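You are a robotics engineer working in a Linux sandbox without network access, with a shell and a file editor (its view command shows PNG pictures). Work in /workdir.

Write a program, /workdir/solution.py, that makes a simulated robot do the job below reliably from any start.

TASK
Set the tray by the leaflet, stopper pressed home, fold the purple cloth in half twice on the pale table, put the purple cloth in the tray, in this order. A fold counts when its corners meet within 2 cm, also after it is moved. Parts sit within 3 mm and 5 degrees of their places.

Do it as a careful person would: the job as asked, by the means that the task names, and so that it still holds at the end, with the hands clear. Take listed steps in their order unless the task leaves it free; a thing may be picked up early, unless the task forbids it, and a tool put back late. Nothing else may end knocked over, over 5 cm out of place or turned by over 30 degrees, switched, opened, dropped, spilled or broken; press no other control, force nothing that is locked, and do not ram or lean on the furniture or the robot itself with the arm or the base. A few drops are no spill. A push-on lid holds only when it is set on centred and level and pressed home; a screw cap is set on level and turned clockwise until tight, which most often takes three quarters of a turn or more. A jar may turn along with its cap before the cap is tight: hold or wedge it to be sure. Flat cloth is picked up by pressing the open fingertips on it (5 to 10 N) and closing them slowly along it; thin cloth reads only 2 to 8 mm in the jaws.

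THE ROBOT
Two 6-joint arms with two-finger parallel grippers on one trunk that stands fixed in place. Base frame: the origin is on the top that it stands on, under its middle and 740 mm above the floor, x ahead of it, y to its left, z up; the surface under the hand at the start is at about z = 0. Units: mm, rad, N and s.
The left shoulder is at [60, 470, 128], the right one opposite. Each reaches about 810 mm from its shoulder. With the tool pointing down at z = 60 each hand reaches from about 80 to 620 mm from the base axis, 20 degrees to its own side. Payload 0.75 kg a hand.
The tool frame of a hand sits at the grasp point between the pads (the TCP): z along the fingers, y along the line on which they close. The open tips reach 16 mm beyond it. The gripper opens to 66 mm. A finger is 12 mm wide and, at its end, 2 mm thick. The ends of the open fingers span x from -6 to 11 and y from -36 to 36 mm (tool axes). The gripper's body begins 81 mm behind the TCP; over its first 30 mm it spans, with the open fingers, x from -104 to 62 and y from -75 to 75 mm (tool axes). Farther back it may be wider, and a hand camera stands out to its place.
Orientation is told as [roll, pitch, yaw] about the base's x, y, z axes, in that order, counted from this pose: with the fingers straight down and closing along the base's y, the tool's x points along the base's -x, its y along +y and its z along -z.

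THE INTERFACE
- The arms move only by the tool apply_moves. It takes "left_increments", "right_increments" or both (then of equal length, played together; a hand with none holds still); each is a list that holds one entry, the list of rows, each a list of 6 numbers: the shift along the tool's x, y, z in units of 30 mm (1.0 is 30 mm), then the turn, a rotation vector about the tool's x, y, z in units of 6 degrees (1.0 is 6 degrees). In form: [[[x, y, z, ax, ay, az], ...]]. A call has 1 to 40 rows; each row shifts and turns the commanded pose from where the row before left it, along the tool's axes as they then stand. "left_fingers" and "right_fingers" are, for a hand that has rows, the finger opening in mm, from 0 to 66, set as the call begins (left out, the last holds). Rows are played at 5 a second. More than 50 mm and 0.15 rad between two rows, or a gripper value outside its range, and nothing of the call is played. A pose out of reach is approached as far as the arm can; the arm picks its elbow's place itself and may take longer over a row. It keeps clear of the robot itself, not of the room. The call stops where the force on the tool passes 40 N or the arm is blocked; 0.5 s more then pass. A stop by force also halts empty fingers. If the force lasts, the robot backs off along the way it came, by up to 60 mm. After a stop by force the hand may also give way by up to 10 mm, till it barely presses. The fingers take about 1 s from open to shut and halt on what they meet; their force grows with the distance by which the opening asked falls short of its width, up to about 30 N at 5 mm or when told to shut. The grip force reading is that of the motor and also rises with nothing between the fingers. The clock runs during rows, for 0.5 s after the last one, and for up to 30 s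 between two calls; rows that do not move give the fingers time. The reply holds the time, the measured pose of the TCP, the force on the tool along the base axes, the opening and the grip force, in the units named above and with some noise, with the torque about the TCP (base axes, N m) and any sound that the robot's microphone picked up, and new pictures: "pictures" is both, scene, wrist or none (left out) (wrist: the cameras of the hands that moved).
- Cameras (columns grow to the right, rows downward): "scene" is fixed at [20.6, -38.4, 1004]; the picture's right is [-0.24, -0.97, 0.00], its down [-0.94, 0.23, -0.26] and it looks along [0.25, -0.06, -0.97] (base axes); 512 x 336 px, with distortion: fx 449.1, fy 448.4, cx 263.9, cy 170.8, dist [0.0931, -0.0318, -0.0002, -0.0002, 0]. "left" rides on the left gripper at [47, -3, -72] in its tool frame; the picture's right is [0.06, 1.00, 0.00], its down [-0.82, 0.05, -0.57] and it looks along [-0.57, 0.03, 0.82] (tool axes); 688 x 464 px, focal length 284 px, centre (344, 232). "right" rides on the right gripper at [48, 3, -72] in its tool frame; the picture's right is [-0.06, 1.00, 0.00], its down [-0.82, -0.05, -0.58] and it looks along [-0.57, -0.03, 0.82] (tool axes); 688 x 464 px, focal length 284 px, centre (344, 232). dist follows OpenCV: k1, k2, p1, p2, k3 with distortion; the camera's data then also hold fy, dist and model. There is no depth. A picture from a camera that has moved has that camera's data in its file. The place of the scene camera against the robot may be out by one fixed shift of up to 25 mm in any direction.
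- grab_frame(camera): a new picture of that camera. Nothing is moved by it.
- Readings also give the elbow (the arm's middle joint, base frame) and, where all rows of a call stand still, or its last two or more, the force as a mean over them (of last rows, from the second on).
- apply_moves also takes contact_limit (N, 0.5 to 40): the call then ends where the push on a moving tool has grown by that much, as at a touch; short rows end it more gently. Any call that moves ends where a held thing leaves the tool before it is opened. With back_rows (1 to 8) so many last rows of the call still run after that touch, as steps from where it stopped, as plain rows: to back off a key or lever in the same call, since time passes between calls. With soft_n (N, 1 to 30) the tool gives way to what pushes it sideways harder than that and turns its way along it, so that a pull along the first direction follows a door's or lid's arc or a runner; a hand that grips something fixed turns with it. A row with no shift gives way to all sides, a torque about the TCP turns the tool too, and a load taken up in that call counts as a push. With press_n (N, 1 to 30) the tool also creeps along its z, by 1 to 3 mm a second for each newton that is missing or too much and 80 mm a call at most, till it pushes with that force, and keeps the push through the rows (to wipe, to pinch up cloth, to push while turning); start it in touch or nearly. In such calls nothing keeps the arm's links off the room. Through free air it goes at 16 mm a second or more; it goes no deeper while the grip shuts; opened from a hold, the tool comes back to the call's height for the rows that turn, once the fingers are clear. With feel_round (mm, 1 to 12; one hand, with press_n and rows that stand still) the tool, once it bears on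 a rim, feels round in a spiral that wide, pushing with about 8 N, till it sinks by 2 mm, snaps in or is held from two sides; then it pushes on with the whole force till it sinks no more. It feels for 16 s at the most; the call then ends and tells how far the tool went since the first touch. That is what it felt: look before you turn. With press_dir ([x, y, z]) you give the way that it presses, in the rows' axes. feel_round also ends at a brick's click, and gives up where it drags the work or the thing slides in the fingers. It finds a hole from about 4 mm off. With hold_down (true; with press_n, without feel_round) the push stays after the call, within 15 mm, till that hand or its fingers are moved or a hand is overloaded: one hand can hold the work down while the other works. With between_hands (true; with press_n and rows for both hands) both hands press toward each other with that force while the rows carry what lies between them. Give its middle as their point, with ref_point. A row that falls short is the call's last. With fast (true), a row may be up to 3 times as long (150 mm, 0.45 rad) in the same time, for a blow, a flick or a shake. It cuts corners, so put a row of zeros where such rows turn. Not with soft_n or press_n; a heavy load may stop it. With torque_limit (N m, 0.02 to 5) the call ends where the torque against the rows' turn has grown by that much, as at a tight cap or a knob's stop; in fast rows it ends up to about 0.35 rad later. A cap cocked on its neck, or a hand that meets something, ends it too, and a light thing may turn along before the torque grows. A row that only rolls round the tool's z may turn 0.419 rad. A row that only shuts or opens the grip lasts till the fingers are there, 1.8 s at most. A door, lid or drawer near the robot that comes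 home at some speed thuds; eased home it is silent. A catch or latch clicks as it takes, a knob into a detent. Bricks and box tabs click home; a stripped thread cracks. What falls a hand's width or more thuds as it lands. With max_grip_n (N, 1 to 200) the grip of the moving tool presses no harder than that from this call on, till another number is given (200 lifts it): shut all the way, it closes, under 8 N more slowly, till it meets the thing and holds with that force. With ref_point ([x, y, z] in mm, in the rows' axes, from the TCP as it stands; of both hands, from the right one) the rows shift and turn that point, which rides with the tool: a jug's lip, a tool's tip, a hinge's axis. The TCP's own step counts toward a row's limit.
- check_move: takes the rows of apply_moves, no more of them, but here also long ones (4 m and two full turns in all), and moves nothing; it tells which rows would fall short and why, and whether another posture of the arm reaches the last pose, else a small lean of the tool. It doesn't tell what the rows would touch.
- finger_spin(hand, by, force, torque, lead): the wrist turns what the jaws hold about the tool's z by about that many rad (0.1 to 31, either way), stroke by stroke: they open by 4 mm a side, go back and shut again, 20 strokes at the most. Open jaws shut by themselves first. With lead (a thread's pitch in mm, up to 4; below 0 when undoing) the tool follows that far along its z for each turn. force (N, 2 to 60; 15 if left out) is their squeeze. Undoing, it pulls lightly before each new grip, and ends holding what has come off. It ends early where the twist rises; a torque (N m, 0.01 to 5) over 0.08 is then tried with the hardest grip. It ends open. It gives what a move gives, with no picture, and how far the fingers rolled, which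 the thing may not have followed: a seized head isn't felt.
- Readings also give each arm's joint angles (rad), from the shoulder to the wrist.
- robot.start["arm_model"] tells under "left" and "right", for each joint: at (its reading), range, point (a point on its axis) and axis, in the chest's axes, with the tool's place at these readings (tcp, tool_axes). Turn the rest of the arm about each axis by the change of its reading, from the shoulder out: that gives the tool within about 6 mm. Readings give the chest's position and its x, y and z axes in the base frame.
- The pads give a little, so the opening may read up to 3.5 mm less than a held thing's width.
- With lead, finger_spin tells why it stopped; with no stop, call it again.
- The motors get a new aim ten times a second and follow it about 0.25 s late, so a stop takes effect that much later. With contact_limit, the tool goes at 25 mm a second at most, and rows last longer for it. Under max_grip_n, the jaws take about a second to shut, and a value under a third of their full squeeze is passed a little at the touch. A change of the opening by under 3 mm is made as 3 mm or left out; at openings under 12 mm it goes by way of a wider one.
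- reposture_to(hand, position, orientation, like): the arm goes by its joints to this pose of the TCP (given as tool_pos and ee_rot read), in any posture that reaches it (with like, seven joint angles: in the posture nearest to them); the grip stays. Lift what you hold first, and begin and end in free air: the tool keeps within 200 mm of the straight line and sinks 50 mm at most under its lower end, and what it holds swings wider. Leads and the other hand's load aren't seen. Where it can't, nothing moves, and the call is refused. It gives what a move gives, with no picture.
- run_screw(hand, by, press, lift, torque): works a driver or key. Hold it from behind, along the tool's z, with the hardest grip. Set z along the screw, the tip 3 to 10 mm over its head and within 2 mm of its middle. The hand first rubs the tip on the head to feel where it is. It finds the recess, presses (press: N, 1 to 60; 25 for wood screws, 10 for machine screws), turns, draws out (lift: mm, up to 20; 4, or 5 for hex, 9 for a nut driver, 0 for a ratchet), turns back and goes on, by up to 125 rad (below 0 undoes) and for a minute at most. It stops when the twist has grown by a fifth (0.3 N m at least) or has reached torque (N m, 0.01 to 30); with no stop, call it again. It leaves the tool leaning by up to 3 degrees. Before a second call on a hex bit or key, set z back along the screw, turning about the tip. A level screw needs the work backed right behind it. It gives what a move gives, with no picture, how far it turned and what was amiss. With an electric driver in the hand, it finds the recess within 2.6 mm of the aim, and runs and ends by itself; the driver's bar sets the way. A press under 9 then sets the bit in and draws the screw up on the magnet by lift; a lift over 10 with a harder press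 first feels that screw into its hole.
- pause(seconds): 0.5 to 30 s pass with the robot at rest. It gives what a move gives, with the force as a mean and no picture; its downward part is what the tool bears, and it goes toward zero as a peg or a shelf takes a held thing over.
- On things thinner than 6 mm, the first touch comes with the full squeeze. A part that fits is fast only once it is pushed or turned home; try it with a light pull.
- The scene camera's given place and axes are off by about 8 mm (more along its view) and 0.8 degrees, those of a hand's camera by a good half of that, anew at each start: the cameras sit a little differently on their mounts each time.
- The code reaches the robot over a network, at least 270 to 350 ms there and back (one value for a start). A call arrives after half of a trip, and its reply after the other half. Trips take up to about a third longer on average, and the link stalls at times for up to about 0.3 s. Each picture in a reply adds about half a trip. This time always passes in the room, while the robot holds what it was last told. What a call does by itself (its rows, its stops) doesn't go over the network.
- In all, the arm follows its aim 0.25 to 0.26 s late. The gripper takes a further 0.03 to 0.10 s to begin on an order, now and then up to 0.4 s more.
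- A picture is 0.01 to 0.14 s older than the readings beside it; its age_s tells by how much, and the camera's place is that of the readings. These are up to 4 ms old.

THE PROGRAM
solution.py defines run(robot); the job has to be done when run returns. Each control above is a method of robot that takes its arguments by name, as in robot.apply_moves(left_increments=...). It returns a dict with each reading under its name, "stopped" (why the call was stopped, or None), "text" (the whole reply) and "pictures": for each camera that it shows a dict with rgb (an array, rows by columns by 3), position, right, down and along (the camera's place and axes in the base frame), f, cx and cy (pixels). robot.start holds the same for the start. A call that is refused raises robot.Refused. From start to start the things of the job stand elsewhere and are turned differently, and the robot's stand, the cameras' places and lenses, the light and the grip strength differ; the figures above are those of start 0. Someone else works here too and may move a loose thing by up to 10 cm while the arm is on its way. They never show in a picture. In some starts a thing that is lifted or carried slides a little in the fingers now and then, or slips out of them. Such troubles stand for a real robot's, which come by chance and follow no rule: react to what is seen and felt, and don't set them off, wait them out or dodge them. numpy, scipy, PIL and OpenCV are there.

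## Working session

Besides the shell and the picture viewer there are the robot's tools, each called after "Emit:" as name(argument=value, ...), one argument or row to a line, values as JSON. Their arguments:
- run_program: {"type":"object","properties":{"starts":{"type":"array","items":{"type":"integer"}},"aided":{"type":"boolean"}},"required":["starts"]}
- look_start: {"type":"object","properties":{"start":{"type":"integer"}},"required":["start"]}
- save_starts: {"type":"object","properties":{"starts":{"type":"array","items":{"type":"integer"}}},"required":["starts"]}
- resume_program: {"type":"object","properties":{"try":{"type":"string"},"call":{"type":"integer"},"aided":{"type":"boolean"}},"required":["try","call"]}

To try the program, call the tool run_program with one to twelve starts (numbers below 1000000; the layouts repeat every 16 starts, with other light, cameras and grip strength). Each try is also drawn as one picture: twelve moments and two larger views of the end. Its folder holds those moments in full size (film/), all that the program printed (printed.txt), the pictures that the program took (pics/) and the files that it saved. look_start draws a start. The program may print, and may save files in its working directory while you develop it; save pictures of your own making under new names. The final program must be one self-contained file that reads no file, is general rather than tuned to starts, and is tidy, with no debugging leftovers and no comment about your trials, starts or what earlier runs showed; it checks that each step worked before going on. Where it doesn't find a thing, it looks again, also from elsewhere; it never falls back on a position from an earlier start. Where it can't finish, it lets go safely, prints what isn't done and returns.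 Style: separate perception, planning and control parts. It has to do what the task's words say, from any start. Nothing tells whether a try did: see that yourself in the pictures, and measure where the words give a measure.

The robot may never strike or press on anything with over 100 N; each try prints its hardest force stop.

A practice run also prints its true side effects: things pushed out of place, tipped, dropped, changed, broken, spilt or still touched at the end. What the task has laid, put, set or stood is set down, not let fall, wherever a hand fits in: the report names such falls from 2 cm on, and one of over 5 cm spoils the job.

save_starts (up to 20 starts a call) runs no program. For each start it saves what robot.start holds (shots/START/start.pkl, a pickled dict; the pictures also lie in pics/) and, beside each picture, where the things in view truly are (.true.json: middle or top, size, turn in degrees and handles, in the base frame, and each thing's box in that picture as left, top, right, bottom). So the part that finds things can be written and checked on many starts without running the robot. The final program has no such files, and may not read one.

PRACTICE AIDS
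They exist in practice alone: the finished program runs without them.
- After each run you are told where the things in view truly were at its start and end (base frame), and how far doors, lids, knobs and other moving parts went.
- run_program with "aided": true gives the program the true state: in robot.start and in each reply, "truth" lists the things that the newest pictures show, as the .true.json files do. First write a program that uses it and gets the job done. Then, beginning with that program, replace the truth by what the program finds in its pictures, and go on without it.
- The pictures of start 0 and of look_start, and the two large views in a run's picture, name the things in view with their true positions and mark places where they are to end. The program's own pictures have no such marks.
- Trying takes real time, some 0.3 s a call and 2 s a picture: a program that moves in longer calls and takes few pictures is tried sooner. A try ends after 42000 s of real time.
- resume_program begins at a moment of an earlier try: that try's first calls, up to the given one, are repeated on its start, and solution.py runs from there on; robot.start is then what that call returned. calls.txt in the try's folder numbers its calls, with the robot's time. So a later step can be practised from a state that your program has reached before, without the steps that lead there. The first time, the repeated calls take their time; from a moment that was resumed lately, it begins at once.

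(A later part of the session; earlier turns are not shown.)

```bash
cd /workdir && wc -l src/* && sed -n 1,80p runs/087_start113/log.txt | cut -c1-260
```

```text
   178 src/10_geometry.py
   299 src/20_calibration.py
   387 src/25_parts_seeing.py
   255 src/30_cloth_seeing.py
   275 src/40_planning.py
   280 src/45_cloth_planning.py
   243 src/60_control.py
   139 src/65_crew.py
   342 src/70_tray_work.py
   554 src/75_cloth_work.py
    74 src/85_dev.py
    18 src/86_common.py
    39 src/90_main.py
  3083 total
9 t=28 cal True Leaflet(foot=np.float64(520.0), slant=np.float64(0.010000000000000231)) 295 [0.8 2.6]
9 t=28 found flask [450 27.7 36] tilt 1 sup 0.72 | err [1.2 2.7 0.5] 0
9 t=28 found stopper [322 239 22.4] tilt 0 sup 0.73 | err [1.1 0.5 1.4] 0
9 t=28 found bowl [332 76 22.7] tilt 2 sup 0.62 | err [2.1 1.7 1.7] 0
9 t=28 plan flask (right -2.02 21 False 1.05 [0.2 0.3 -0.9] [425 -463 44] 0)
17 t=65 pinch (right) 40 (([0.4 0.7 4.1] 7.6)) 4.5 (4) (2.9)
18 t=71 holding ((right 2.9 27.6))
19 t=76 holding ((right 2.9 27.1))
31 t=112 found flask [454 30 36] tilt 0 sup 0.77 | err [1.8 2.4 0.4] 0
31 t=112 found stopper [322 240 21.8] tilt 1 sup 0.72 | err [1.3 0.6 0.8] 0
31 t=112 found bowl [332 76 21.3] tilt 1 sup 0.71 | err [2.3 1.5 0.3] 0
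31 t=112 plan flask (right -1.02 36 False 1.05 [0.2 0.3 -0.9] [425 -462 44] 0)
35 t=137 seen right flask [454 32 36] tilt 0 sup 0.77 | err [1.9 3.9 0.0] 0 last 0.765
43 t=149 gripped [-0.0 -0.9 -3.1] 34.4 27.3
44 t=151 held [-0.1 0.2 2.1] [-2.1 0.0 0.9] 0.718
47 t=162 seat small ring [425 -464 14.5] tilt 0 sup 0.69 [0.8 -1.9 1.5]
48 t=164 held [-0.7 0.0 1.0] [-1.8 -0.0 0.9] 0.738
51 t=168 rim 6 [-0.6 0.0 7.4] 2.7
52 t=170 rim 3 [-0.2 -0.1 3.8] 2.3
54 t=173 lowered [0.1 -0.4 -0.9] [-2.9 0.8 10.4] 34.4
55 t=173 pressedlook [-3.5 0.3 0.1] 0.707
61 t=184 check flask [425 -464 44] tilt 0 sup 0.74 | err [3.5 1.9 0.4] 0 [0.0 -0.3 -1.1]
61 t=184 plan stopper (left -0.406 25 False -0.785 [0.0 0.0 -1.0] [150 40 11.0] 0)
65 t=197 seen left stopper [322 239 22.3] tilt 0 sup 0.72 | err [1.3 0.5 1.3] 0 last 0.712
73 t=208 gripped [0.5 -1.2 1.2] 23.1 27.1
74 t=210 held [0.6 0.4 0.9] [-0.0 -0.0 0.0] 0.555
76 t=214 held [-0.2 0.2 2.3] [-0.2 -0.0 0.0] 0.615
78 t=218 lowered [-0.7 -0.1 -0.4] [0.1 0.6 9.3] 23.1
79 t=218 pressedlook [0.1 -0.1 -0.1] 0.614
85 t=230 check stopper [149 40 11.0] tilt 0 sup 0.59 | err [2.0 -0.1 0.0] 0 [-277 504 -70]
85 t=230 plan stopper (right -0.563 25 False 1.31 [0.0 0.0 -1.0] [425 -464 81] 0)
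89 t=249 seen right stopper [149 44 11.0] tilt 0 sup 0.59 | err [1.9 3.6 0.0] 0 last 0.595
93 t=258 gripped [-0.2 -0.7 -0.6] 0 21.6
93 t=258 take failed [-0.2 -0.7 -0.6] 0
99 t=269 check stopper [143 52 12.0] tilt 44 sup 0.07 | err [42 91 1.0] 180 [-282 516 -69]
109 t=304 found stopper [219 -67 17.5] tilt 107 sup 0.38 | err [118 -28.3 6.5] 180
109 t=304 found bowl [332 76 21.9] tilt 1 sup 0.70 | err [2.1 2.0 0.9] 0
126 t=378 found stopper [103 -34 8.3] tilt 177 sup 0.59 | err [2.2 4.9 -2.7] 180
126 t=378 found bowl [332 75 21.6] tilt 0 sup 0.72 | err [2.1 1.5 0.6] 0
126 t=378 plan stopper None
126 t=378 SETBACK the stopper cannot be taken
137 t=443 found stopper [443 -313 18.5] tilt 67 sup 0.51 | err [342 -274 7.5] 180
137 t=443 found bowl [332 76 21.9] tilt 1 sup 0.69 | err [2.0 1.8 0.9] 0
137 t=443 plan stopper None
137 t=443 SETBACK the stopper cannot be taken
148 t=512 found stopper [435 -225 12.7] tilt 51 sup 0.55 | err [334 -186 1.7] 180
148 t=512 found bowl [332 76 21.8] tilt 0 sup 0.70 | err [2.1 1.7 0.8] 0
148 t=512 plan stopper None
148 t=512 SETBACK the stopper cannot be taken
159 t=582 found stopper [446 -291 13.9] tilt 55 sup 0.50 | err [345 -252 2.9] 180
159 t=582 found bowl [332 76 21.8] tilt 1 sup 0.70 | err [2.1 1.8 0.8] 0
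159 t=582 plan stopper None
159 t=582 SETBACK the stopper cannot be taken
170 t=652 found stopper [448 -312 14.7] tilt 54 sup 0.51 | err [347 -273 3.7] 180
170 t=652 found bowl [332 76 21.9] tilt 1 sup 0.69 | err [2.0 1.9 0.9] 0
170 t=652 plan stopper None
170 t=652 SETBACK the stopper cannot be taken
181 t=721 found stopper [446 -294 11.7] tilt 53 sup 0.50 | err [345 -255 0.7] 180
181 t=721 found bowl [332 76 22.2] tilt 0 sup 0.70 | err [2.0 1.8 1.2] 0
198 t=801 found stopper [443 -315 20.2] tilt 66 sup 0.47 | err [342 -276 9.2] 180
198 t=801 found bowl [332 75 21.2] tilt 0 sup 0.72 | err [2.3 1.3 0.2] 0
198 t=801 plan stopper None
198 t=801 SETBACK the stopper cannot be taken
209 t=867 found stopper [290 -220 14.8] tilt 105 sup 0.47 | err [189 -181 3.8] 180
209 t=867 found bowl [332 76 21.9] tilt 0 sup 0.71 | err [1.8 1.9 0.9] 0
226 t=947 found stopper [446 -298 15.5] tilt 57 sup 0.49 | err [345 -259 4.5] 180
226 t=947 found bowl [332 75 21.4] tilt 1 sup 0.71 | err [2.1 1.2 0.4] 0
226 t=947 plan stopper None
226 t=947 SETBACK the stopper cannot be taken
237 t=1013 found stopper [294 -219 14.9] tilt 105 sup 0.46 | err [193 -180 3.9] 180
237 t=1013 found bowl [332 76 22.1] tilt 0 sup 0.71 | err [2.0 1.9 1.1] 0
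254 t=1094 found stopper [291 -220 16.9] tilt 105 sup 0.40 | err [190 -181 5.9] 180
254 t=1094 found bowl [332 75 21.1] tilt 1 sup 0.70 | err [2.2 1.2 0.1] 0
254 t=1094 plan stopper None
262 t=1141 pinch (right) 40 (([-0.6 -0.4 0.4] 9.3)) 3.7 (1.9) (1.9)
263 t=1148 holding ((right 1.9 26.7))
264 t=1152 holding ((right 1.9 27.3))
276 t=1190 found stopper [447 -303 14.4] tilt 53 sup 0.50 | err [346 -264 3.4] 180
276 t=1190 found bowl [332 76 21.6] tilt 0 sup 0.73 | err [2.0 1.8 0.6] 0
293 t=1270 found stopper [382 -209 12.3] tilt 95 sup 0.41 | err [281 -170 1.3] 180
```

```bash
cd /workdir && sed -n 1,70p runs/087_start115/log.txt | cut -c1-260
```

```text
9 t=29 cal True Leaflet(foot=np.float64(524.0), slant=np.float64(0.03000000000000025)) 323 [0.8 2.5]
9 t=29 found flask [367 180 44] tilt 0 sup 0.79 | err [2.4 -3.4 -0.5] 0
9 t=29 found stopper [341 236 21.6] tilt 2 sup 0.72 | err [2.7 -2.5 0.6] 0
9 t=29 found bowl [445 28.9 21.4] tilt 1 sup 0.69 | err [1.6 -3.1 0.4] 0
9 t=29 plan flask (left -0.0129 36 False -0.785 [0.0 0.0 -1.0] [150 40 36] 0)
13 t=58 seen left flask [367 179 43] tilt 0 sup 0.74 | err [1.8 -3.6 -1.3] 0 last 0.712
19 t=68 gripped [0.1 -0.1 -1.7] 34.6 33.4
20 t=69 held [-0.5 0.1 -1.6] [0.2 -0.0 0.0] 0.669
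22 t=74 held [0.0 0.1 0.3] [-0.6 -0.0 -0.0] 0.647
25 t=79 lowered [1.2 0.3 -2.7] [-0.9 6.6 6.4] 34.6
26 t=79 pressedlook [0.2 0.0 -0.3] 0.649
32 t=91 check flask [151 39 36] tilt 0 sup 0.74 | err [1.0 -3.6 0.0] 0 [-253 511 -8.0]
32 t=91 plan flask (right -0.138 36 False 1.31 [0.0 0.0 -1.0] [404 -471 44] 0)
36 t=107 seen right flask [151 40 36] tilt 0 sup 0.75 | err [0.7 -2.8 0.0] 0 last 0.757
43 t=118 gripped [0.0 -0.2 -2.1] 34.6 33.4
44 t=120 held [0.5 -0.0 -0.2] [0.4 0.0 0.0] 0.661
47 t=130 seat small ring [404 -471 10.0] tilt 0 sup 0.74 [0.4 0.7 -3.0]
48 t=133 held [0.3 0.1 4.4] [1.2 -0.0 0.0] 0.72
49 t=134 held [0.1 -0.1 0.0] [-0.0 -0.0 -0.0] 0.713
55 t=143 rim 6 [0.1 -0.1 6.1] 4.2
56 t=144 rim 3 [-0.1 0.2 3.9] 2.9
57 t=145 lowered [0.2 0.6 -0.1] [2.8 -1.6 16.5] 34.6
58 t=145 pressedlook [0.2 -0.1 -0.1] 0.713
64 t=157 check flask [405 -470 41] tilt 0 sup 0.77 | err [0.0 -5.3 -3.3] 0 [0.9 0.4 -0.3]
64 t=157 plan stopper (left -0.454 25 False -0.785 [0.0 0.0 -1.0] [150 40 11.0] 0)
68 t=168 seen left stopper [340 235 21.5] tilt 0 sup 0.70 | err [2.3 -3.0 0.5] 0 last 0.686
74 t=178 gripped [0.5 -0.0 -0.6] 23 32.7
75 t=180 held [-0.1 0.1 0.7] [-1.0 -0.0 0.0] 0.562
77 t=184 held [-0.2 -0.2 -0.3] [0.6 -0.0 -0.0] 0.618
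79 t=188 lowered [-0.6 -0.2 -0.4] [0.5 -2.9 3.1] 23
80 t=188 pressedlook [-0.1 -0.0 0.0] 0.599
86 t=199 check stopper [149 40 11.0] tilt 0 sup 0.57 | err [1.4 -3.1 0.0] 0 [-256 510 -67]
86 t=199 plan stopper (right -0.608 25 False 1.31 [0.0 0.0 -1.0] [405 -470 78] 0)
90 t=218 seen right stopper [149 41 11.0] tilt 0 sup 0.41 | err [35 74 0.0] 180 last 0.101
100 t=255 found stopper [115 -34 10.2] tilt 176 sup 0.56 | err [0.5 -1.3 -0.8] 180
100 t=255 found bowl [444 28.9 22.4] tilt 1 sup 0.66 | err [0.8 -3.1 1.4] 0
100 t=255 plan stopper None
100 t=255 SETBACK the stopper cannot be taken
111 t=326 found stopper [304 -217 14.1] tilt 105 sup 0.43 | err [190 -184 3.1] 180
111 t=326 found bowl [445 28.9 21.0] tilt 0 sup 0.69 | err [1.6 -3.1 0.0] 0
128 t=408 found stopper [379 -215 11.6] tilt 90 sup 0.40 | err [265 -182 0.6] 180
128 t=408 found bowl [445 28.2 21.2] tilt 1 sup 0.70 | err [1.8 -3.8 0.2] 0
128 t=408 plan stopper None
128 t=408 SETBACK the stopper cannot be taken
139 t=474 found stopper [299 -217 14.7] tilt 105 sup 0.43 | err [185 -184 3.7] 180
139 t=474 found bowl [444 28.7 21.4] tilt 0 sup 0.68 | err [1.2 -3.3 0.4] 0
156 t=555 found stopper [379 -214 11.4] tilt 92 sup 0.40 | err [265 -181 0.4] 180
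156 t=555 found bowl [445 28.2 21.4] tilt 1 sup 0.70 | err [2.0 -3.8 0.4] 0
156 t=555 plan stopper None
156 t=555 SETBACK the stopper cannot be taken
167 t=621 found stopper [303 -217 12.9] tilt 104 sup 0.42 | err [189 -184 1.9] 180
167 t=621 found bowl [445 29.0 21.6] tilt 1 sup 0.69 | err [1.9 -3.0 0.6] 0
184 t=703 found stopper [306 -218 13.1] tilt 98 sup 0.39 | err [192 -185 2.1] 180
184 t=703 found bowl [445 28.5 21.2] tilt 1 sup 0.71 | err [1.6 -3.5 0.2] 0
184 t=703 plan stopper None
184 t=703 SETBACK the stopper cannot be taken
195 t=770 found stopper [295 -218 11.7] tilt 99 sup 0.42 | err [181 -185 0.7] 180
195 t=770 found bowl [445 28.9 21.0] tilt 1 sup 0.69 | err [2.1 -3.1 0.0] 0
212 t=852 found stopper [296 -219 14.7] tilt 96 sup 0.39 | err [182 -186 3.7] 180
212 t=852 found bowl [445 28.9 21.7] tilt 1 sup 0.69 | err [1.7 -3.1 0.7] 0
212 t=852 plan stopper None
212 t=852 SETBACK the stopper cannot be taken
223 t=918 found stopper [354 -213 13.2] tilt 106 sup 0.35 | err [240 -180 2.2] 180
223 t=918 found bowl [445 28.9 21.2] tilt 1 sup 0.69 | err [1.9 -3.1 0.2] 0
240 t=1000 found stopper [340 -214 8.8] tilt 32 sup 0.25 | err [226 -181 -2.2] 180
240 t=1000 found bowl [445 28.4 21.3] tilt 1 sup 0.71 | err [1.6 -3.6 0.3] 0
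240 t=1000 plan stopper None
240 t=1000 SETBACK the stopper cannot be taken
251 t=1066 found stopper [270 -219 9.4] tilt 33 sup 0.34 | err [156 -186 -1.6] 180
251 t=1066 found bowl [444 29.1 21.8] tilt 2 sup 0.69 | err [1.3 -2.9 0.8] 0
```

```bash
cd /workdir && cat src/70_tray_work.py
```

```text
# =============================================================================
# Control: setting the tray
# =============================================================================

SURE = 0.42         # support from which a fit is believed
LOOSE = 11.0        # a part that has slid this far in the fingers is set down and taken anew


class TrayWork:
    """Puts flask, stopper and bowl in their places, as the leaflet shows them."""

    def __init__(self, crew, views):
        self.crew, self.rig, self.arms, self.room = crew, crew.rig, crew.arms, crew.room
        self.placed = set()         # the parts that a close look has shown in their seats
        self.misses = []            # the places where a close look did not show the part
        self.handled = {}           # where a hand has last had each part
        self.stopper_tight = False
        self.cloth_moves = 0
        self.note_parts(views)

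    # ---- finding -------------------------------------------------------------

    def note_part(self, views, shape):
        """Records where the views show a part; if they do not show it, it is forgotten."""
        ghosts = [place for place in self.misses if self.missed(place) > 1]
        part = find_part(views, shape, self.room, ghosts, self.handled.get(shape))
        if SEATS[shape] in RINGS or SEATS[shape] in self.placed:
            at_home = refit_upright(nearest_views(views, self.home(shape).centre), self.home(shape), 6)
            if at_home.support > max(SURE, part.support - 0.12 if part else 0):
                part = at_home
        self.room.parts.pop(shape, None)
        if part and part.support > 0.2:
            self.room.parts[shape] = part
        say("found", show(part))  #D

    def note_parts(self, views):
        for shape in SEATS:
            if shape in self.placed:
                self.room.parts[shape] = self.home(shape)
            else:
                self.note_part(views, shape)

    def look_again(self):
        """Surveys the table, and from more places if that does not show every part well."""
        for thorough in (False, True):
            self.note_parts(self.crew.survey(thorough))
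            if all(shape in self.placed or shape in self.room.parts and self.room.parts[shape].support > 0.5
                   for shape in SEATS):
                return

    def missed(self, place):
        return sum(dist(place, miss) < 25 for miss in self.misses)

    def home(self, shape):
        seat = self.room.parts[SEATS[shape]]
        foot = seat.top - 10 * UP if shape is STOPPER else seat.foot
        return Part(shape, foot + shape.height / 2 * UP)

    def is_seated(self, part):
        """Whether a part is seen upright in its seat."""
        if part.support < SURE or SEATS[part.shape] not in self.room.parts:
            return False
        off = part.centre - self.home(part.shape).centre
        aside, above, tilt = (5.0, 9.0, 0.25) if part.shape is STOPPER else (8.0, 6.0, 0.08)
        return np.hypot(*off[:2]) < aside and off[2] < above and part.tilt < tilt

    def note_close(self, part):
        """Records a part as a close look shows it."""
        self.room.parts[part.shape] = part
        self.placed.discard(part.shape)
        if self.is_seated(part):
            self.placed.add(part.shape)

    # ---- taking and putting --------------------------------------------------

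    def holds(self, hand, grasp):
        return abs(self.arms[hand].opening + 1.5 - grasp.width) < 4.5

    def keep_holding(self, hand, grasp):
        if not self.holds(hand, grasp):
            raise Setback("a part has slipped out of the fingers")

    def take(self, hand, part, grasp):
        """Grips and lifts a part. Returns it in tool axes, or None after noting where it is now."""
        arm, shape = self.arms[hand], part.shape
        self.crew.park(OTHER[hand])
        views = self.crew.inspect(hand, grasp.pose, opening=FULL_OPEN)
        seen = refit(views, part)
        if seen.support < 0.62:
            other = fit_any_way(views, shape, part.centre[:2], self.room.level(part.centre[:2]))
            seen = other if other.support > seen.support + 0.04 else seen
        say("seen", hand, show(seen), "last", refit(views[-1:], seen, 2).support)  #D
        if min(seen.support, refit(views[-1:], seen, 2).support) < SURE:
            self.misses.append(part.centre)
            self.look_again()
            return None
        self.note_close(seen)
        if angle_between(seen.axis, part.axis) > 0.2 or shape in self.placed:
            return None
        pose = holding_pose(part.moved(grasp.pose.inverse()), seen, grasp.pose.R)
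        near = backed_off(pose, min(shape.height / 2 + 18, 45))
        self.rig.move({hand: near}, fingers={hand: grasp.opening}, rest=2)
        self.rig.settle({hand: near}, 1.0, 3)
        self.rig.move({hand: pose}, step=8)
        if dist(arm.pose.p, pose.p) < 6:
            self.rig.settle({hand: pose}, 1.2, 2)
        if dist(arm.pose.p, pose.p) < 4:
            held = seen.moved(arm.pose.inverse())
            self.rig.fingers({hand: min(grasp.width + 4, grasp.opening)}, rows=1)
            self.rig.fingers({hand: 0})
            say("gripped", arm.pose.p - pose.p, arm.opening, arm.grip)  #D
            if self.holds(hand, grasp):
                self.rig.move({hand: arm.pose.shifted(25 * UP)}, step=10, pictures="wrist")
            if self.holds(hand, grasp):
                lifted = self.see_held(hand, Part(shape, held.centre * (1, 0, 1), unit(held.axis * (1, 0, 1))))
                if dist(lifted.centre, held.centre) < LOOSE:
                    return lifted
                self.crew.press_down(hand, holding_pose(lifted, seen, arm.pose.R), 1.8)
        say("take failed", arm.pose.p - pose.p, arm.opening)  #D
        self.let_go(hand, grasp)
        self.check(hand, shape)
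        return None

    def see_held(self, hand, held):
        """How a part sits in the fingers by now, from the picture of the last move."""
        seen = held_part(self.rig.picture(hand), held)
        keep(self.rig.picture(hand), "held"); say("held", seen.centre - held.centre, np.degrees(seen.axis - held.axis), seen.support)  #D
        return seen if seen.support > 0.3 else held

    def let_go(self, hand, grasp):
        arm = self.arms[hand]
        self.rig.fingers({hand: min(arm.opening + 8, grasp.opening)}, rows=2)
        self.rig.fingers({hand: grasp.opening}, rows=1)
        self.rig.move({hand: backed_off(arm.pose, 55)}, step=15)

    def past_rim(self, hand, pose, heights):
        """Lowers a held part to some heights over its seat; where it meets the rim, tries a little aside.

        Returns the pose in the seat that it was on the way to when it got through, or None.
        """
        arm = self.arms[hand]
        for shift in [(0, 0), *2.0 * along(pose.yaw + np.radians([0, 180, 60, 240, 120, 300]))]:
            aim = pose.shifted(at(shift, 0))
            self.rig.move({hand: aim.shifted(14 * UP)}, step=4)
            self.rig.settle({hand: aim.shifted(14 * UP)}, 0.6)
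            for height in heights:
                if self.rig.move({hand: aim.shifted(height * UP)}, step=4, touching=True):
                    return None
                say("rim", height, arm.pose.p - aim.p, arm.force[2])  #D
                if arm.pose.p[2] - aim.p[2] > height + 1.7:
                    break
            else:
                return aim
        return None

    def lower(self, hand, held, grasp, target, exactly):
        """Sets a held part down from just above a target until it bears.

        Returns the part in tool axes and how far short of the target it has stopped.
        """
        arm = self.arms[hand]
        for _ in range(3):
            self.keep_holding(hand, grasp)
            self.rig.move({hand: holding_pose(held, target, arm.pose.R).shifted(15 * UP)},
                          step=15, pictures="wrist")
            self.keep_holding(hand, grasp)
            before, held = held, self.see_held(hand, held)
            if dist(before.foot, held.foot) < 3:
                break
        pose = holding_pose(held, target, arm.pose.R)
        if exactly:
            pose = self.past_rim(hand, pose, (6,) if held.shape is STOPPER else (6, 3))
            if pose is None:
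                return held, np.inf
        else:
            self.rig.move({hand: pose.shifted(6 * UP)}, step=4)
        height = self.crew.press_down(hand, pose, 1.8)
        say("lowered", arm.pose.p - pose.p, arm.force, arm.opening)  #D
        pressed = held_part(self.rig.look(hand), held)
        say("pressedlook", pressed.foot - held.foot, pressed.support)  #D
        if held.shape is not STOPPER and pressed.support > SURE and dist(pressed.foot, held.foot) > 6:
            return pressed, dist(pressed.moved(arm.pose).foot, target.foot)
        return held, height

    def put_home(self, hand, held, grasp):
        """Tries to set a held part into its seat. Returns the part in tool axes, and the outcome."""
        arm, shape, kind, first = self.arms[hand], held.shape, SEATS[held.shape], held
        for _ in range(3):
            pose = placement(self.room, arm, held, self.home(shape), grasp.opening)[0]
            if pose is None or angle_between(pose.R[:, 2], -UP) > 0.7 or dist(held.centre, first.centre) > LOOSE:
                break
            seat = refit_upright(self.crew.inspect(hand, pose, held=held), self.room.parts[kind], 14)
            say("seat", show(seat), seat.centre - self.room.parts[kind].centre)  #D
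            self.keep_holding(hand, grasp)
            if seat.support < 0.56:
                self.placed.discard(kind)
                break
            self.room.parts[kind] = seat
            try:
                held, height = self.lower(hand, held, grasp, self.home(shape), True)
            except Setback:
                self.keep_holding(hand, grasp)
                height = np.inf
            if height < (7 if shape is STOPPER else 4) or self.snapped():
                return held, True
            self.rig.move({hand: arm.pose.shifted(15 * UP)}, step=8)
        return held, False

    def put_down(self, hand, held, grasp, targets):
        """Sets a held part on the table at the first target that the arm can reach."""
        arm = self.arms[hand]
        for target in targets:
            pose = placement(self.room, arm, held, target, grasp.opening)[0]
            if pose:
                self.crew.travel(hand, pose.shifted(25 * UP), held)
                return self.lower(hand, held, grasp, target, False)[0]
        raise Setback(f"there is no room to put the {held.shape.name} down")

    def check(self, hand, shape):
        """Looks at a part from where the hand has drawn back to, and from one side."""
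        arm = self.arms[hand]
        self.rig.fingers({hand: FULL_OPEN}, rows=2, pictures="wrist")
        views = [self.rig.picture(hand)]
        keep(views[0], "check")  #D
        stands = [Pose(arm.pose.apply((-20, aside, -15)), arm.pose.R) for aside in (50, -50)]
        views += [self.crew.look(hand, stand) for stand in stands if arm.margin(stand) > 0.05][:2]
        seen = refit(views, self.room.parts[shape])
        say("check", show(seen), seen.centre - self.home(shape).centre)  #D
        self.note_close(seen)
        if seen.support < SURE:
            self.look_again()

    def snapped(self):
        """Whether the stopper has been heard to snap in since it was last taken."""
        self.stopper_tight |= any("snap" in sound for sound in self.rig.sounds)
        return self.stopper_tight

    # ---- the steps -----------------------------------------------------------

    def move_part(self, part, move):
        hand, grasp, shape = move.hand, move.grasp, part.shape
        homeward = dist(move.target.centre, self.home(shape).centre) < 1
        held = self.take(hand, part, grasp)
        if not held:
            return
        if shape is STOPPER:
            self.rig.sounds, self.stopper_tight = [], False
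        held, seated = self.put_home(hand, held, grasp) if homeward else (held, False)
        if not seated:
            spots = relay_spots(self.room, self.arms, shape)
            held = self.put_down(hand, held, grasp, [move.target] * (not homeward)
                                 + [Part.resting(shape, spot, 0) for spot in spots])
        self.room.parts[shape] = held.moved(self.arms[hand].pose)
        self.let_go(hand, grasp)
        if homeward and not seated:
            self.look_again()
        else:
            self.check(hand, shape)

    def press_stopper(self):
        """Presses the stopper with the shut finger tips, and feels whether it is home."""
        arm, top = self.arms["right"], self.room.parts[STOPPER].top
        pose = tips_at(top, hand_axes(arm.bearing(top)))
        self.crew.travel("right", pose.shifted(25 * UP), opening=8)
        self.rig.settle({"right": pose.shifted(8 * UP)})
        self.crew.press_down("right", pose, 1.5)
        self.rig.press("right", 26)
        proud = arm.tips[2] - self.home(STOPPER).top[2]
        self.stopper_tight = self.snapped() or proud < 3.2
        say("pressed", arm.pose.p - pose.p, arm.force, proud, self.stopper_tight)  #D
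        self.rig.move({"right": pose.shifted(55 * UP)}, step=10)
        self.check("right", STOPPER)

    def next_part(self):
        """The first part in the leaflet's order that is not yet in its place, or None."""
        return next((shape for shape in SEATS if shape not in self.placed
                     or shape is STOPPER and not self.snapped()), None)

    def under_cloth(self, part, move):
        """Whether the cloth hides a part, lies on it or is in the way of the fingers."""
        if not part:
            return True
        rim = part.centre[:2] + (part.shape.radius + 10) * along(np.linspace(0, 2 * np.pi, 16))
        around = np.mean(self.room.cloth.distance(at_level(rim, 3)) < 2)
        return around > 0.4 or around > 0 and (not move or move.grasp.in_cloth or move.merit < -2
                                               or part.support < 0.55 or self.missed(part.centre))

    def advance(self, shape, move_cloth):
        """Does the next thing that a part needs."""
        if shape in self.placed:
            return self.press_stopper()
        part = self.room.parts.get(shape)
        move = part and plan_move(self.room, self.arms, part, self.home(shape))
        say("plan", shape.name, move and (move.hand, move.merit, move.grasp.width, move.grasp.in_cloth, move.grasp.pose.yaw, move.grasp.pose.R[:, 2], move.target.centre, move.target.tilt))  #D
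        if self.under_cloth(part, move) and self.cloth_moves < 4:
            self.cloth_moves, self.misses = self.cloth_moves + 1, []
            move_cloth(part)
            self.look_again()
        elif move:
            try:
                self.move_part(part, move)
            finally:
                self.handled[shape] = self.arms[move.hand].tips[:2]
        else:
            self.misses += [part.centre] if part and part.support < 0.5 else []
            raise Setback(f"the {shape.name} cannot be " + ("taken" if part else "found"))

    def set_tray(self, move_cloth):
        """Works through the leaflet. `move_cloth` takes the cloth off a part."""
        if any(shape not in self.room.parts or self.room.parts[shape].support < 0.3 for shape in SEATS):
            self.look_again()
        upset = False
        for _ in range(30):
            shape = self.next_part()
            if shape is None:
                return
            try:
                if upset:
                    self.crew.put_everything_down()
                    self.look_again()
                upset = False
                self.advance(shape, move_cloth)
            except Setback:
                say("SETBACK", sys.exc_info()[1])  #D
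                upset = True
        raise Unfinished(f"the {shape.name} is not in its place")

    def confirm(self):
        """Whether a close look shows all three parts in their seats. Others are struck off."""
        middle = (self.room.parts[SMALL_RING].centre + self.room.parts[LARGE_RING].centre)[:2] / 2
        yaw, arm = self.room.tray.yaw, self.arms["right"]
        stands = [leaning(self.room, arm, at(middle - 75 * along(yaw + swerve), 150), hand_axes(yaw + swerve))
                  for swerve in (0.6, 0.0, -0.6)]
        views = [self.crew.look("right", stand, opening=FULL_OPEN) for stand in stands]
        for shape in SEATS:
            seen = refit_upright(views, self.home(shape), 8)
            say("confirm", show(seen), seen.centre - self.home(shape).centre)  #D
            if seen.support < SURE:
                self.placed.discard(shape)
        return self.next_part() is None
```

```bash
cd /workdir && cat src/40_planning.py
```

```text
# =============================================================================
# Planning: free space, routes, grasps and placements
# =============================================================================

SIDE = {"left": 1, "right": -1}
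OTHER = {"left": "right", "right": "left"}


def box_points(xs, ys, zs, step=25.0):
    return lattice(*[np.linspace(a, b, int(np.ceil((b - a) / step)) + 1) for a, b in (xs, ys, zs)])


HAND_BODY = np.concatenate([box_points((-30, 30), (-75, 75), (-108, -81), 30),
                            box_points((-104, -30), (-23, 23), (-160, -100), 30),
                            box_points((35, 64), (-22, 22), (-110, -68), 30),
                            box_points((-35, 35), (-35, 35), (-230, -120), 70)])
FINGER = np.array([(x, y, z) for z, xs, thick in ((16, (-3, 9), 2), (6, (-4, 12), 8),
                                                  (-6, (-7, 15), 14), (-19, (-13, 16), 21),
                                                  (-32, (-19, 18), 29), (-55, (-30, 30), 29))
                   for x in xs for y in (0, thick)], float)


def finger_points(opening):
    finger = FINGER + (0, opening / 2, 0)
    return np.concatenate([finger, finger * (1, -1, 1)])


def hand_points(opening):
    return np.concatenate([finger_points(opening), HAND_BODY])


def tips_at(point, axes):
    """The tool pose that puts the finger tips at a point."""
    return Pose(np.asarray(point, float) - axes @ TIPS, axes)


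def backed_off(pose, by):
    return pose.shifted(-by * pose.R[:, 2])


@dataclass
class Room:
    """What is known to be on the table."""
    leaflet: Leaflet
    tray: Slab = None
    board: Slab = None
    shirt: Heap = None
    cloth: Heap = None
    parts: dict = field(default_factory=dict)

    def clearance(self, points, but=(), board=True):
        """The distance of points from everything that a hand must not push, except the table."""
        pole = np.hypot(points[..., 0], points[..., 1]) - np.where(points[..., 2] < 110, 48, 28)
        things = [self.leaflet, board and self.board, self.shirt]
        things += [part for shape, part in self.parts.items() if shape not in but]
        return np.min([pole, self.tray_distance(points)]
                      + [thing.distance(points) for thing in things if thing], axis=0)

    def tray_distance(self, points):
        """The distance of points from the tray's walls and floor."""
        wells = self.compartment, Slab((84, 198, TRAY_FLOOR), self.tray.point(102, 0), self.tray.yaw)
        within, z = -np.min([well.aside(points) for well in wells], axis=0), points[..., 2]
        to_wall = np.hypot(within, np.maximum(z - self.tray.size[2], 0))
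        return np.where(within > 0, np.minimum(to_wall, z - TRAY_FLOOR + 2), self.tray.distance(points))

    @property
    def compartment(self):
        """The tray's large compartment, which is for the cloth."""
        return Slab((198, 198, TRAY_FLOOR), self.tray.point(-45, 0), self.tray.yaw)

    def may_hold(self, points):
        """Whether a part can be at these points."""
        return ((self.leaflet.distance(points) > 5) & (np.hypot(*points.T[:2]) > 58)
                & (self.shirt.distance(points) > -1))

    def level(self, xy):
        """The height of the surface that a part at xy rests on."""
        return max(BOARD_TOP * (self.board.aside(xy) < 0), TRAY_FLOOR * (self.tray.aside(xy) < 0))

    def free_spots(self, xs, ys, but=(), cloth=True):
        """Places on the table with their distance from the nearest thing."""
        spots = lattice(np.arange(*xs, 20.0), np.arange(*ys, 20.0))
        room = self.clearance(at_level(spots, 8), but)
        if cloth and self.cloth:
            room = np.minimum(room, self.cloth.distance(at_level(spots, 8)))
        return spots, room


def pose_merit(room, arm, pose, opening, but, approach=60):
    """Rates a hand's pose and the straight way into it: 0 is ideal, None is not possible."""
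    margin = min(arm.margin(pose), arm.margin(backed_off(pose, approach)))
    if margin < 0.09:
        return None
    fingers, body = pose.apply(finger_points(opening)), pose.apply(HAND_BODY)
    gap = min(room.clearance(fingers, but).min() + 4, fingers[:, 2].min() + 6,
              room.clearance(body, but).min() - 4, body[:, 2].min() - 4)
    if gap < 7:
        return None
    lean, twist = angle_between(pose.R[:, 2], -UP), abs(wrap(pose.yaw - arm.bearing(pose.p)))
    return min(gap - 22, 0) / 15 + 3 * min(margin - 0.25, 0) - lean - lean ** 2 / 2 - 0.08 * twist


@dataclass
class Grasp:
    pose: Pose
    width: float
    opening: float
    merit: float
    in_cloth: bool


def holds_on(part):
    """Where a part may be held: height on its axis, reach of the tips beyond that, and a penalty.

    A stopper that stands free on its plug tips over unless the pads cover all of its cap.
    """
    if part.shape is STOPPER and part.tilt > 2.4:
        return [(14, 3.5, 0.0)]
    if part.shape is STOPPER:
        return [(16.5, 8.5 if part.tilt < 0.3 and part.foot[2] < 5 else 3.5, 0.0)]
    return {FLASK: [(33, 8, 0.0), (66, 5, 1.0)] + [(33, 0, 2.5)] * (part.tilt > 1),
            BOWL: [(37, 10, 0.0), (34, 2, 1.0)]}[part.shape]


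def grasps(room, arm, part):
    """The ways in which an arm can take a part across its axis, the best first."""
    if abs(part.axis[2]) > 0.7:
        closings = unit(np.cross(at_level(along(np.radians(np.arange(0, 360, 15))), 0), part.axis))
        leans = (0, -0.2, 0.2, -0.4, 0.4, 0.6) if part.axis[2] > 0 else (0, -0.85, -0.78, 0.78, 0.85)
        upright = part.axis * np.sign(part.axis[2])
    else:
        closings = unit(np.cross(UP, part.axis)) * [[1], [-1]]
        leans, upright = np.arange(-0.9, 0.91, 0.15), UP
    found = []
    for (height, depth, penalty), y, lean in itertools.product(holds_on(part), closings, leans):
        z = turn(lean * y) @ -upright
        pose = tips_at(part.point(height) + depth * z, np.c_[np.cross(y, z), y, z])
        width = 2 * float(part.shape.radius_at(height))
        for play, risk in ((20, 0.0), (7, 2.0)):
            opening = min(width + play, FULL_OPEN)
            merit = pose_merit(room, arm, pose, opening, [part.shape])
            if merit is not None:
                gap = room.cloth.distance(pose.apply(finger_points(opening))).min()
                nearness = ramp(gap, 15, 0) * (1 + max(65 - pose.p[2], 0) / 12)
                found.append(Grasp(pose, width, opening, merit - penalty - risk - nearness, gap < 4))
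                break
    return sorted(found, key=lambda grasp: -grasp.merit)


def holding_pose(held, target, axes):
    """The tool pose nearest to `axes` that brings a held part (in tool axes) to a target."""
    axes = swing(axes @ held.axis, target.axis) @ axes
    return Pose(target.foot - axes @ held.foot, axes)


def placement(room, arm, held, target, opening):
    """The best tool pose for setting a held part down at a target, and its merit."""
    best, best_merit, but = None, -np.inf, [held.shape, SEATS[held.shape]]
    first = holding_pose(held, target, TOOL_DOWN).R
    for spin in np.radians(np.arange(0, 360, 15)):
        pose = holding_pose(held, target, turn(spin * target.axis) @ first)
        merit = pose_merit(room, arm, pose, opening, but) if abs(pose.R[2, 1]) < 0.3 else None
        if merit is not None and merit > best_merit and arm.margin(pose.shifted(90 * UP)) > 0.06:
            best, best_merit = pose, merit
    return best, best_merit


def relay_spots(room, arms, shape):
    """A few free places on the table that both arms reach, the best first."""
    spots, gaps = room.free_spots((130, 460), (-140, 101), [shape])
    far = np.max([np.linalg.norm(spots - arm.chain.shoulder[:2], axis=1) for arm in arms.values()], 0)
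    chosen = []
    for k in np.argsort(0.7 * np.maximum(far - 520, 0) - np.minimum(gaps, 105)):
        if gaps[k] > shape.radius + 15 and all(dist(spots[k], other) > 55 for other in chosen):
            chosen.append(spots[k])
    return chosen[:3]


@dataclass
class Move:
    hand: str
    grasp: Grasp
    target: Part
    merit: float


def best_move(room, arms, part, targets, hands=HANDS, steepest=np.pi):
    """The best way to take a part and set it down at one of the targets, or None."""
    choices = [(hand, grasp) for hand in hands for grasp in grasps(room, arms[hand], part)
               if angle_between(grasp.pose.R[:, 2], -part.axis) < steepest]
    choices.sort(key=lambda choice: -choice[1].merit)
    best = None
    for (hand, grasp), target in itertools.product(choices[:110], targets):
        if best and grasp.merit < best.merit + 0.3:
            break
        pose, merit = placement(room, arms[hand], part.moved(grasp.pose.inverse()), target,
                                grasp.opening)
        if pose and (not best or grasp.merit + merit > best.merit + 0.15):
            best = Move(hand, grasp, target, grasp.merit + merit)
    return best


def plan_move(room, arms, part, home):
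    """The next move that brings a part nearer to its home, or None.

    Only the right arm reaches the tray. A part that it cannot take from above is first stood up
    between the arms; failing that, it is laid there in a way that lets it be stood up; failing
    that, it is only shifted to where there is room to lay it.
    """
    spots = relay_spots(room, arms, part.shape)
    standing = [Part.resting(part.shape, spot, 0) for spot in spots]
    direct = best_move(room, arms, part, [home], ["right"], 0.45)
    relay = best_move(room, arms, part, standing)
    if direct and (not relay or direct.grasp.merit > relay.grasp.merit - 1.0):
        return direct
    if relay:
        return relay
    lying = [Part.resting(part.shape, spot, 0, at(along(angle), 0))
             for spot in spots for angle in np.radians([-130, -90, -50, 50, 90, 130])]
    sequels = [best_move(room, arms, target, standing[:1]) for target in lying]
    order = sorted((-sequel.merit, k) for k, sequel in enumerate(sequels) if sequel)

    def laying(source):
        return next(filter(None, (best_move(room, arms, source, [lying[k]]) for _, k in order)), None)

    shifted = (Part.resting(part.shape, spot, 0, part.axis) for spot in spots)
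    return laying(part) or best_move(room, arms, part, list(filter(laying, shifted)))


def between(arm, a, b, share):
    """A pose on the straight line from a to b, and the angle between the two.

    The hand turns the way round that its wrist allows.
    """
    roll = 0.0
    qa, qb = arm.joints_for(a), arm.joints_for(b)
    if qa is not None and qb is not None:
        roll = (qb - qa)[5] * arm.chain.signs[5] - (qb - qa)[0] * arm.chain.signs[0]
    tilt = turn_vector(b.R @ turn(-roll * UP) @ a.R.T)
    pose = Pose(a.p + share * (b.p - a.p), turn(share * tilt) @ a.R @ turn(share * roll * UP))
    return pose, abs(roll) + np.linalg.norm(tilt)


def raised(arm, pose, level):
    """The pose lifted to a level, and drawn toward the shoulder if the arm is too short for that."""
    inward = -at(along(arm.bearing(pose.p)), 0)
    lifted = [pose.shifted(max(level - pose.p[2], 0) * UP + pull * inward) for pull in range(0, 120, 15)]
    return next((pose for pose in lifted if arm.margin(pose) > 0.05), pose)


def sweep(arm, a, b):
    """Poses from a to b that lie on a straight line in the joint angles."""
    qa, qb = arm.joints_for(a) + arm.offsets, arm.joints_for(b) + arm.offsets
    count = int(max(dist(a.p, b.p) / 32, np.abs(qb - qa).sum() / 0.2, between(arm, a, b, 1)[1] / 0.11))
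    return [arm.chain.forward(q) for q in np.linspace(qa, qb, count + 2)[1:]]


def route(room, arm, goal, points, but=()):
    """A path up, across and down to a goal: the lowest that keeps points of the tool clear."""
    if arm.margin(goal) < 0.02:
        raise Setback(f"the {arm.name} hand cannot reach {np.round(goal.p)}")
    start, best, best_gap = arm.pose, None, -np.inf
    for level in (0, 60, 90, 120, 150, 180, 210):
        above = raised(arm, start, level)
        across = [above] + sweep(arm, above, raised(arm, goal, level))
        swept = np.array([pose.apply(points) for pose in across])
        soft = room.cloth.distance(swept) if room.cloth else swept[..., 2] - 45
        gap = min(room.clearance(swept, but).min(), swept[..., 2].min(), soft.min())
        if gap > best_gap + 1:
            best, best_gap = across, gap
        if gap > 15:
            break
    return best[dist(best[0].p, start.p) < 1:] + [goal] * (dist(best[-1].p, goal.p) > 1)
```

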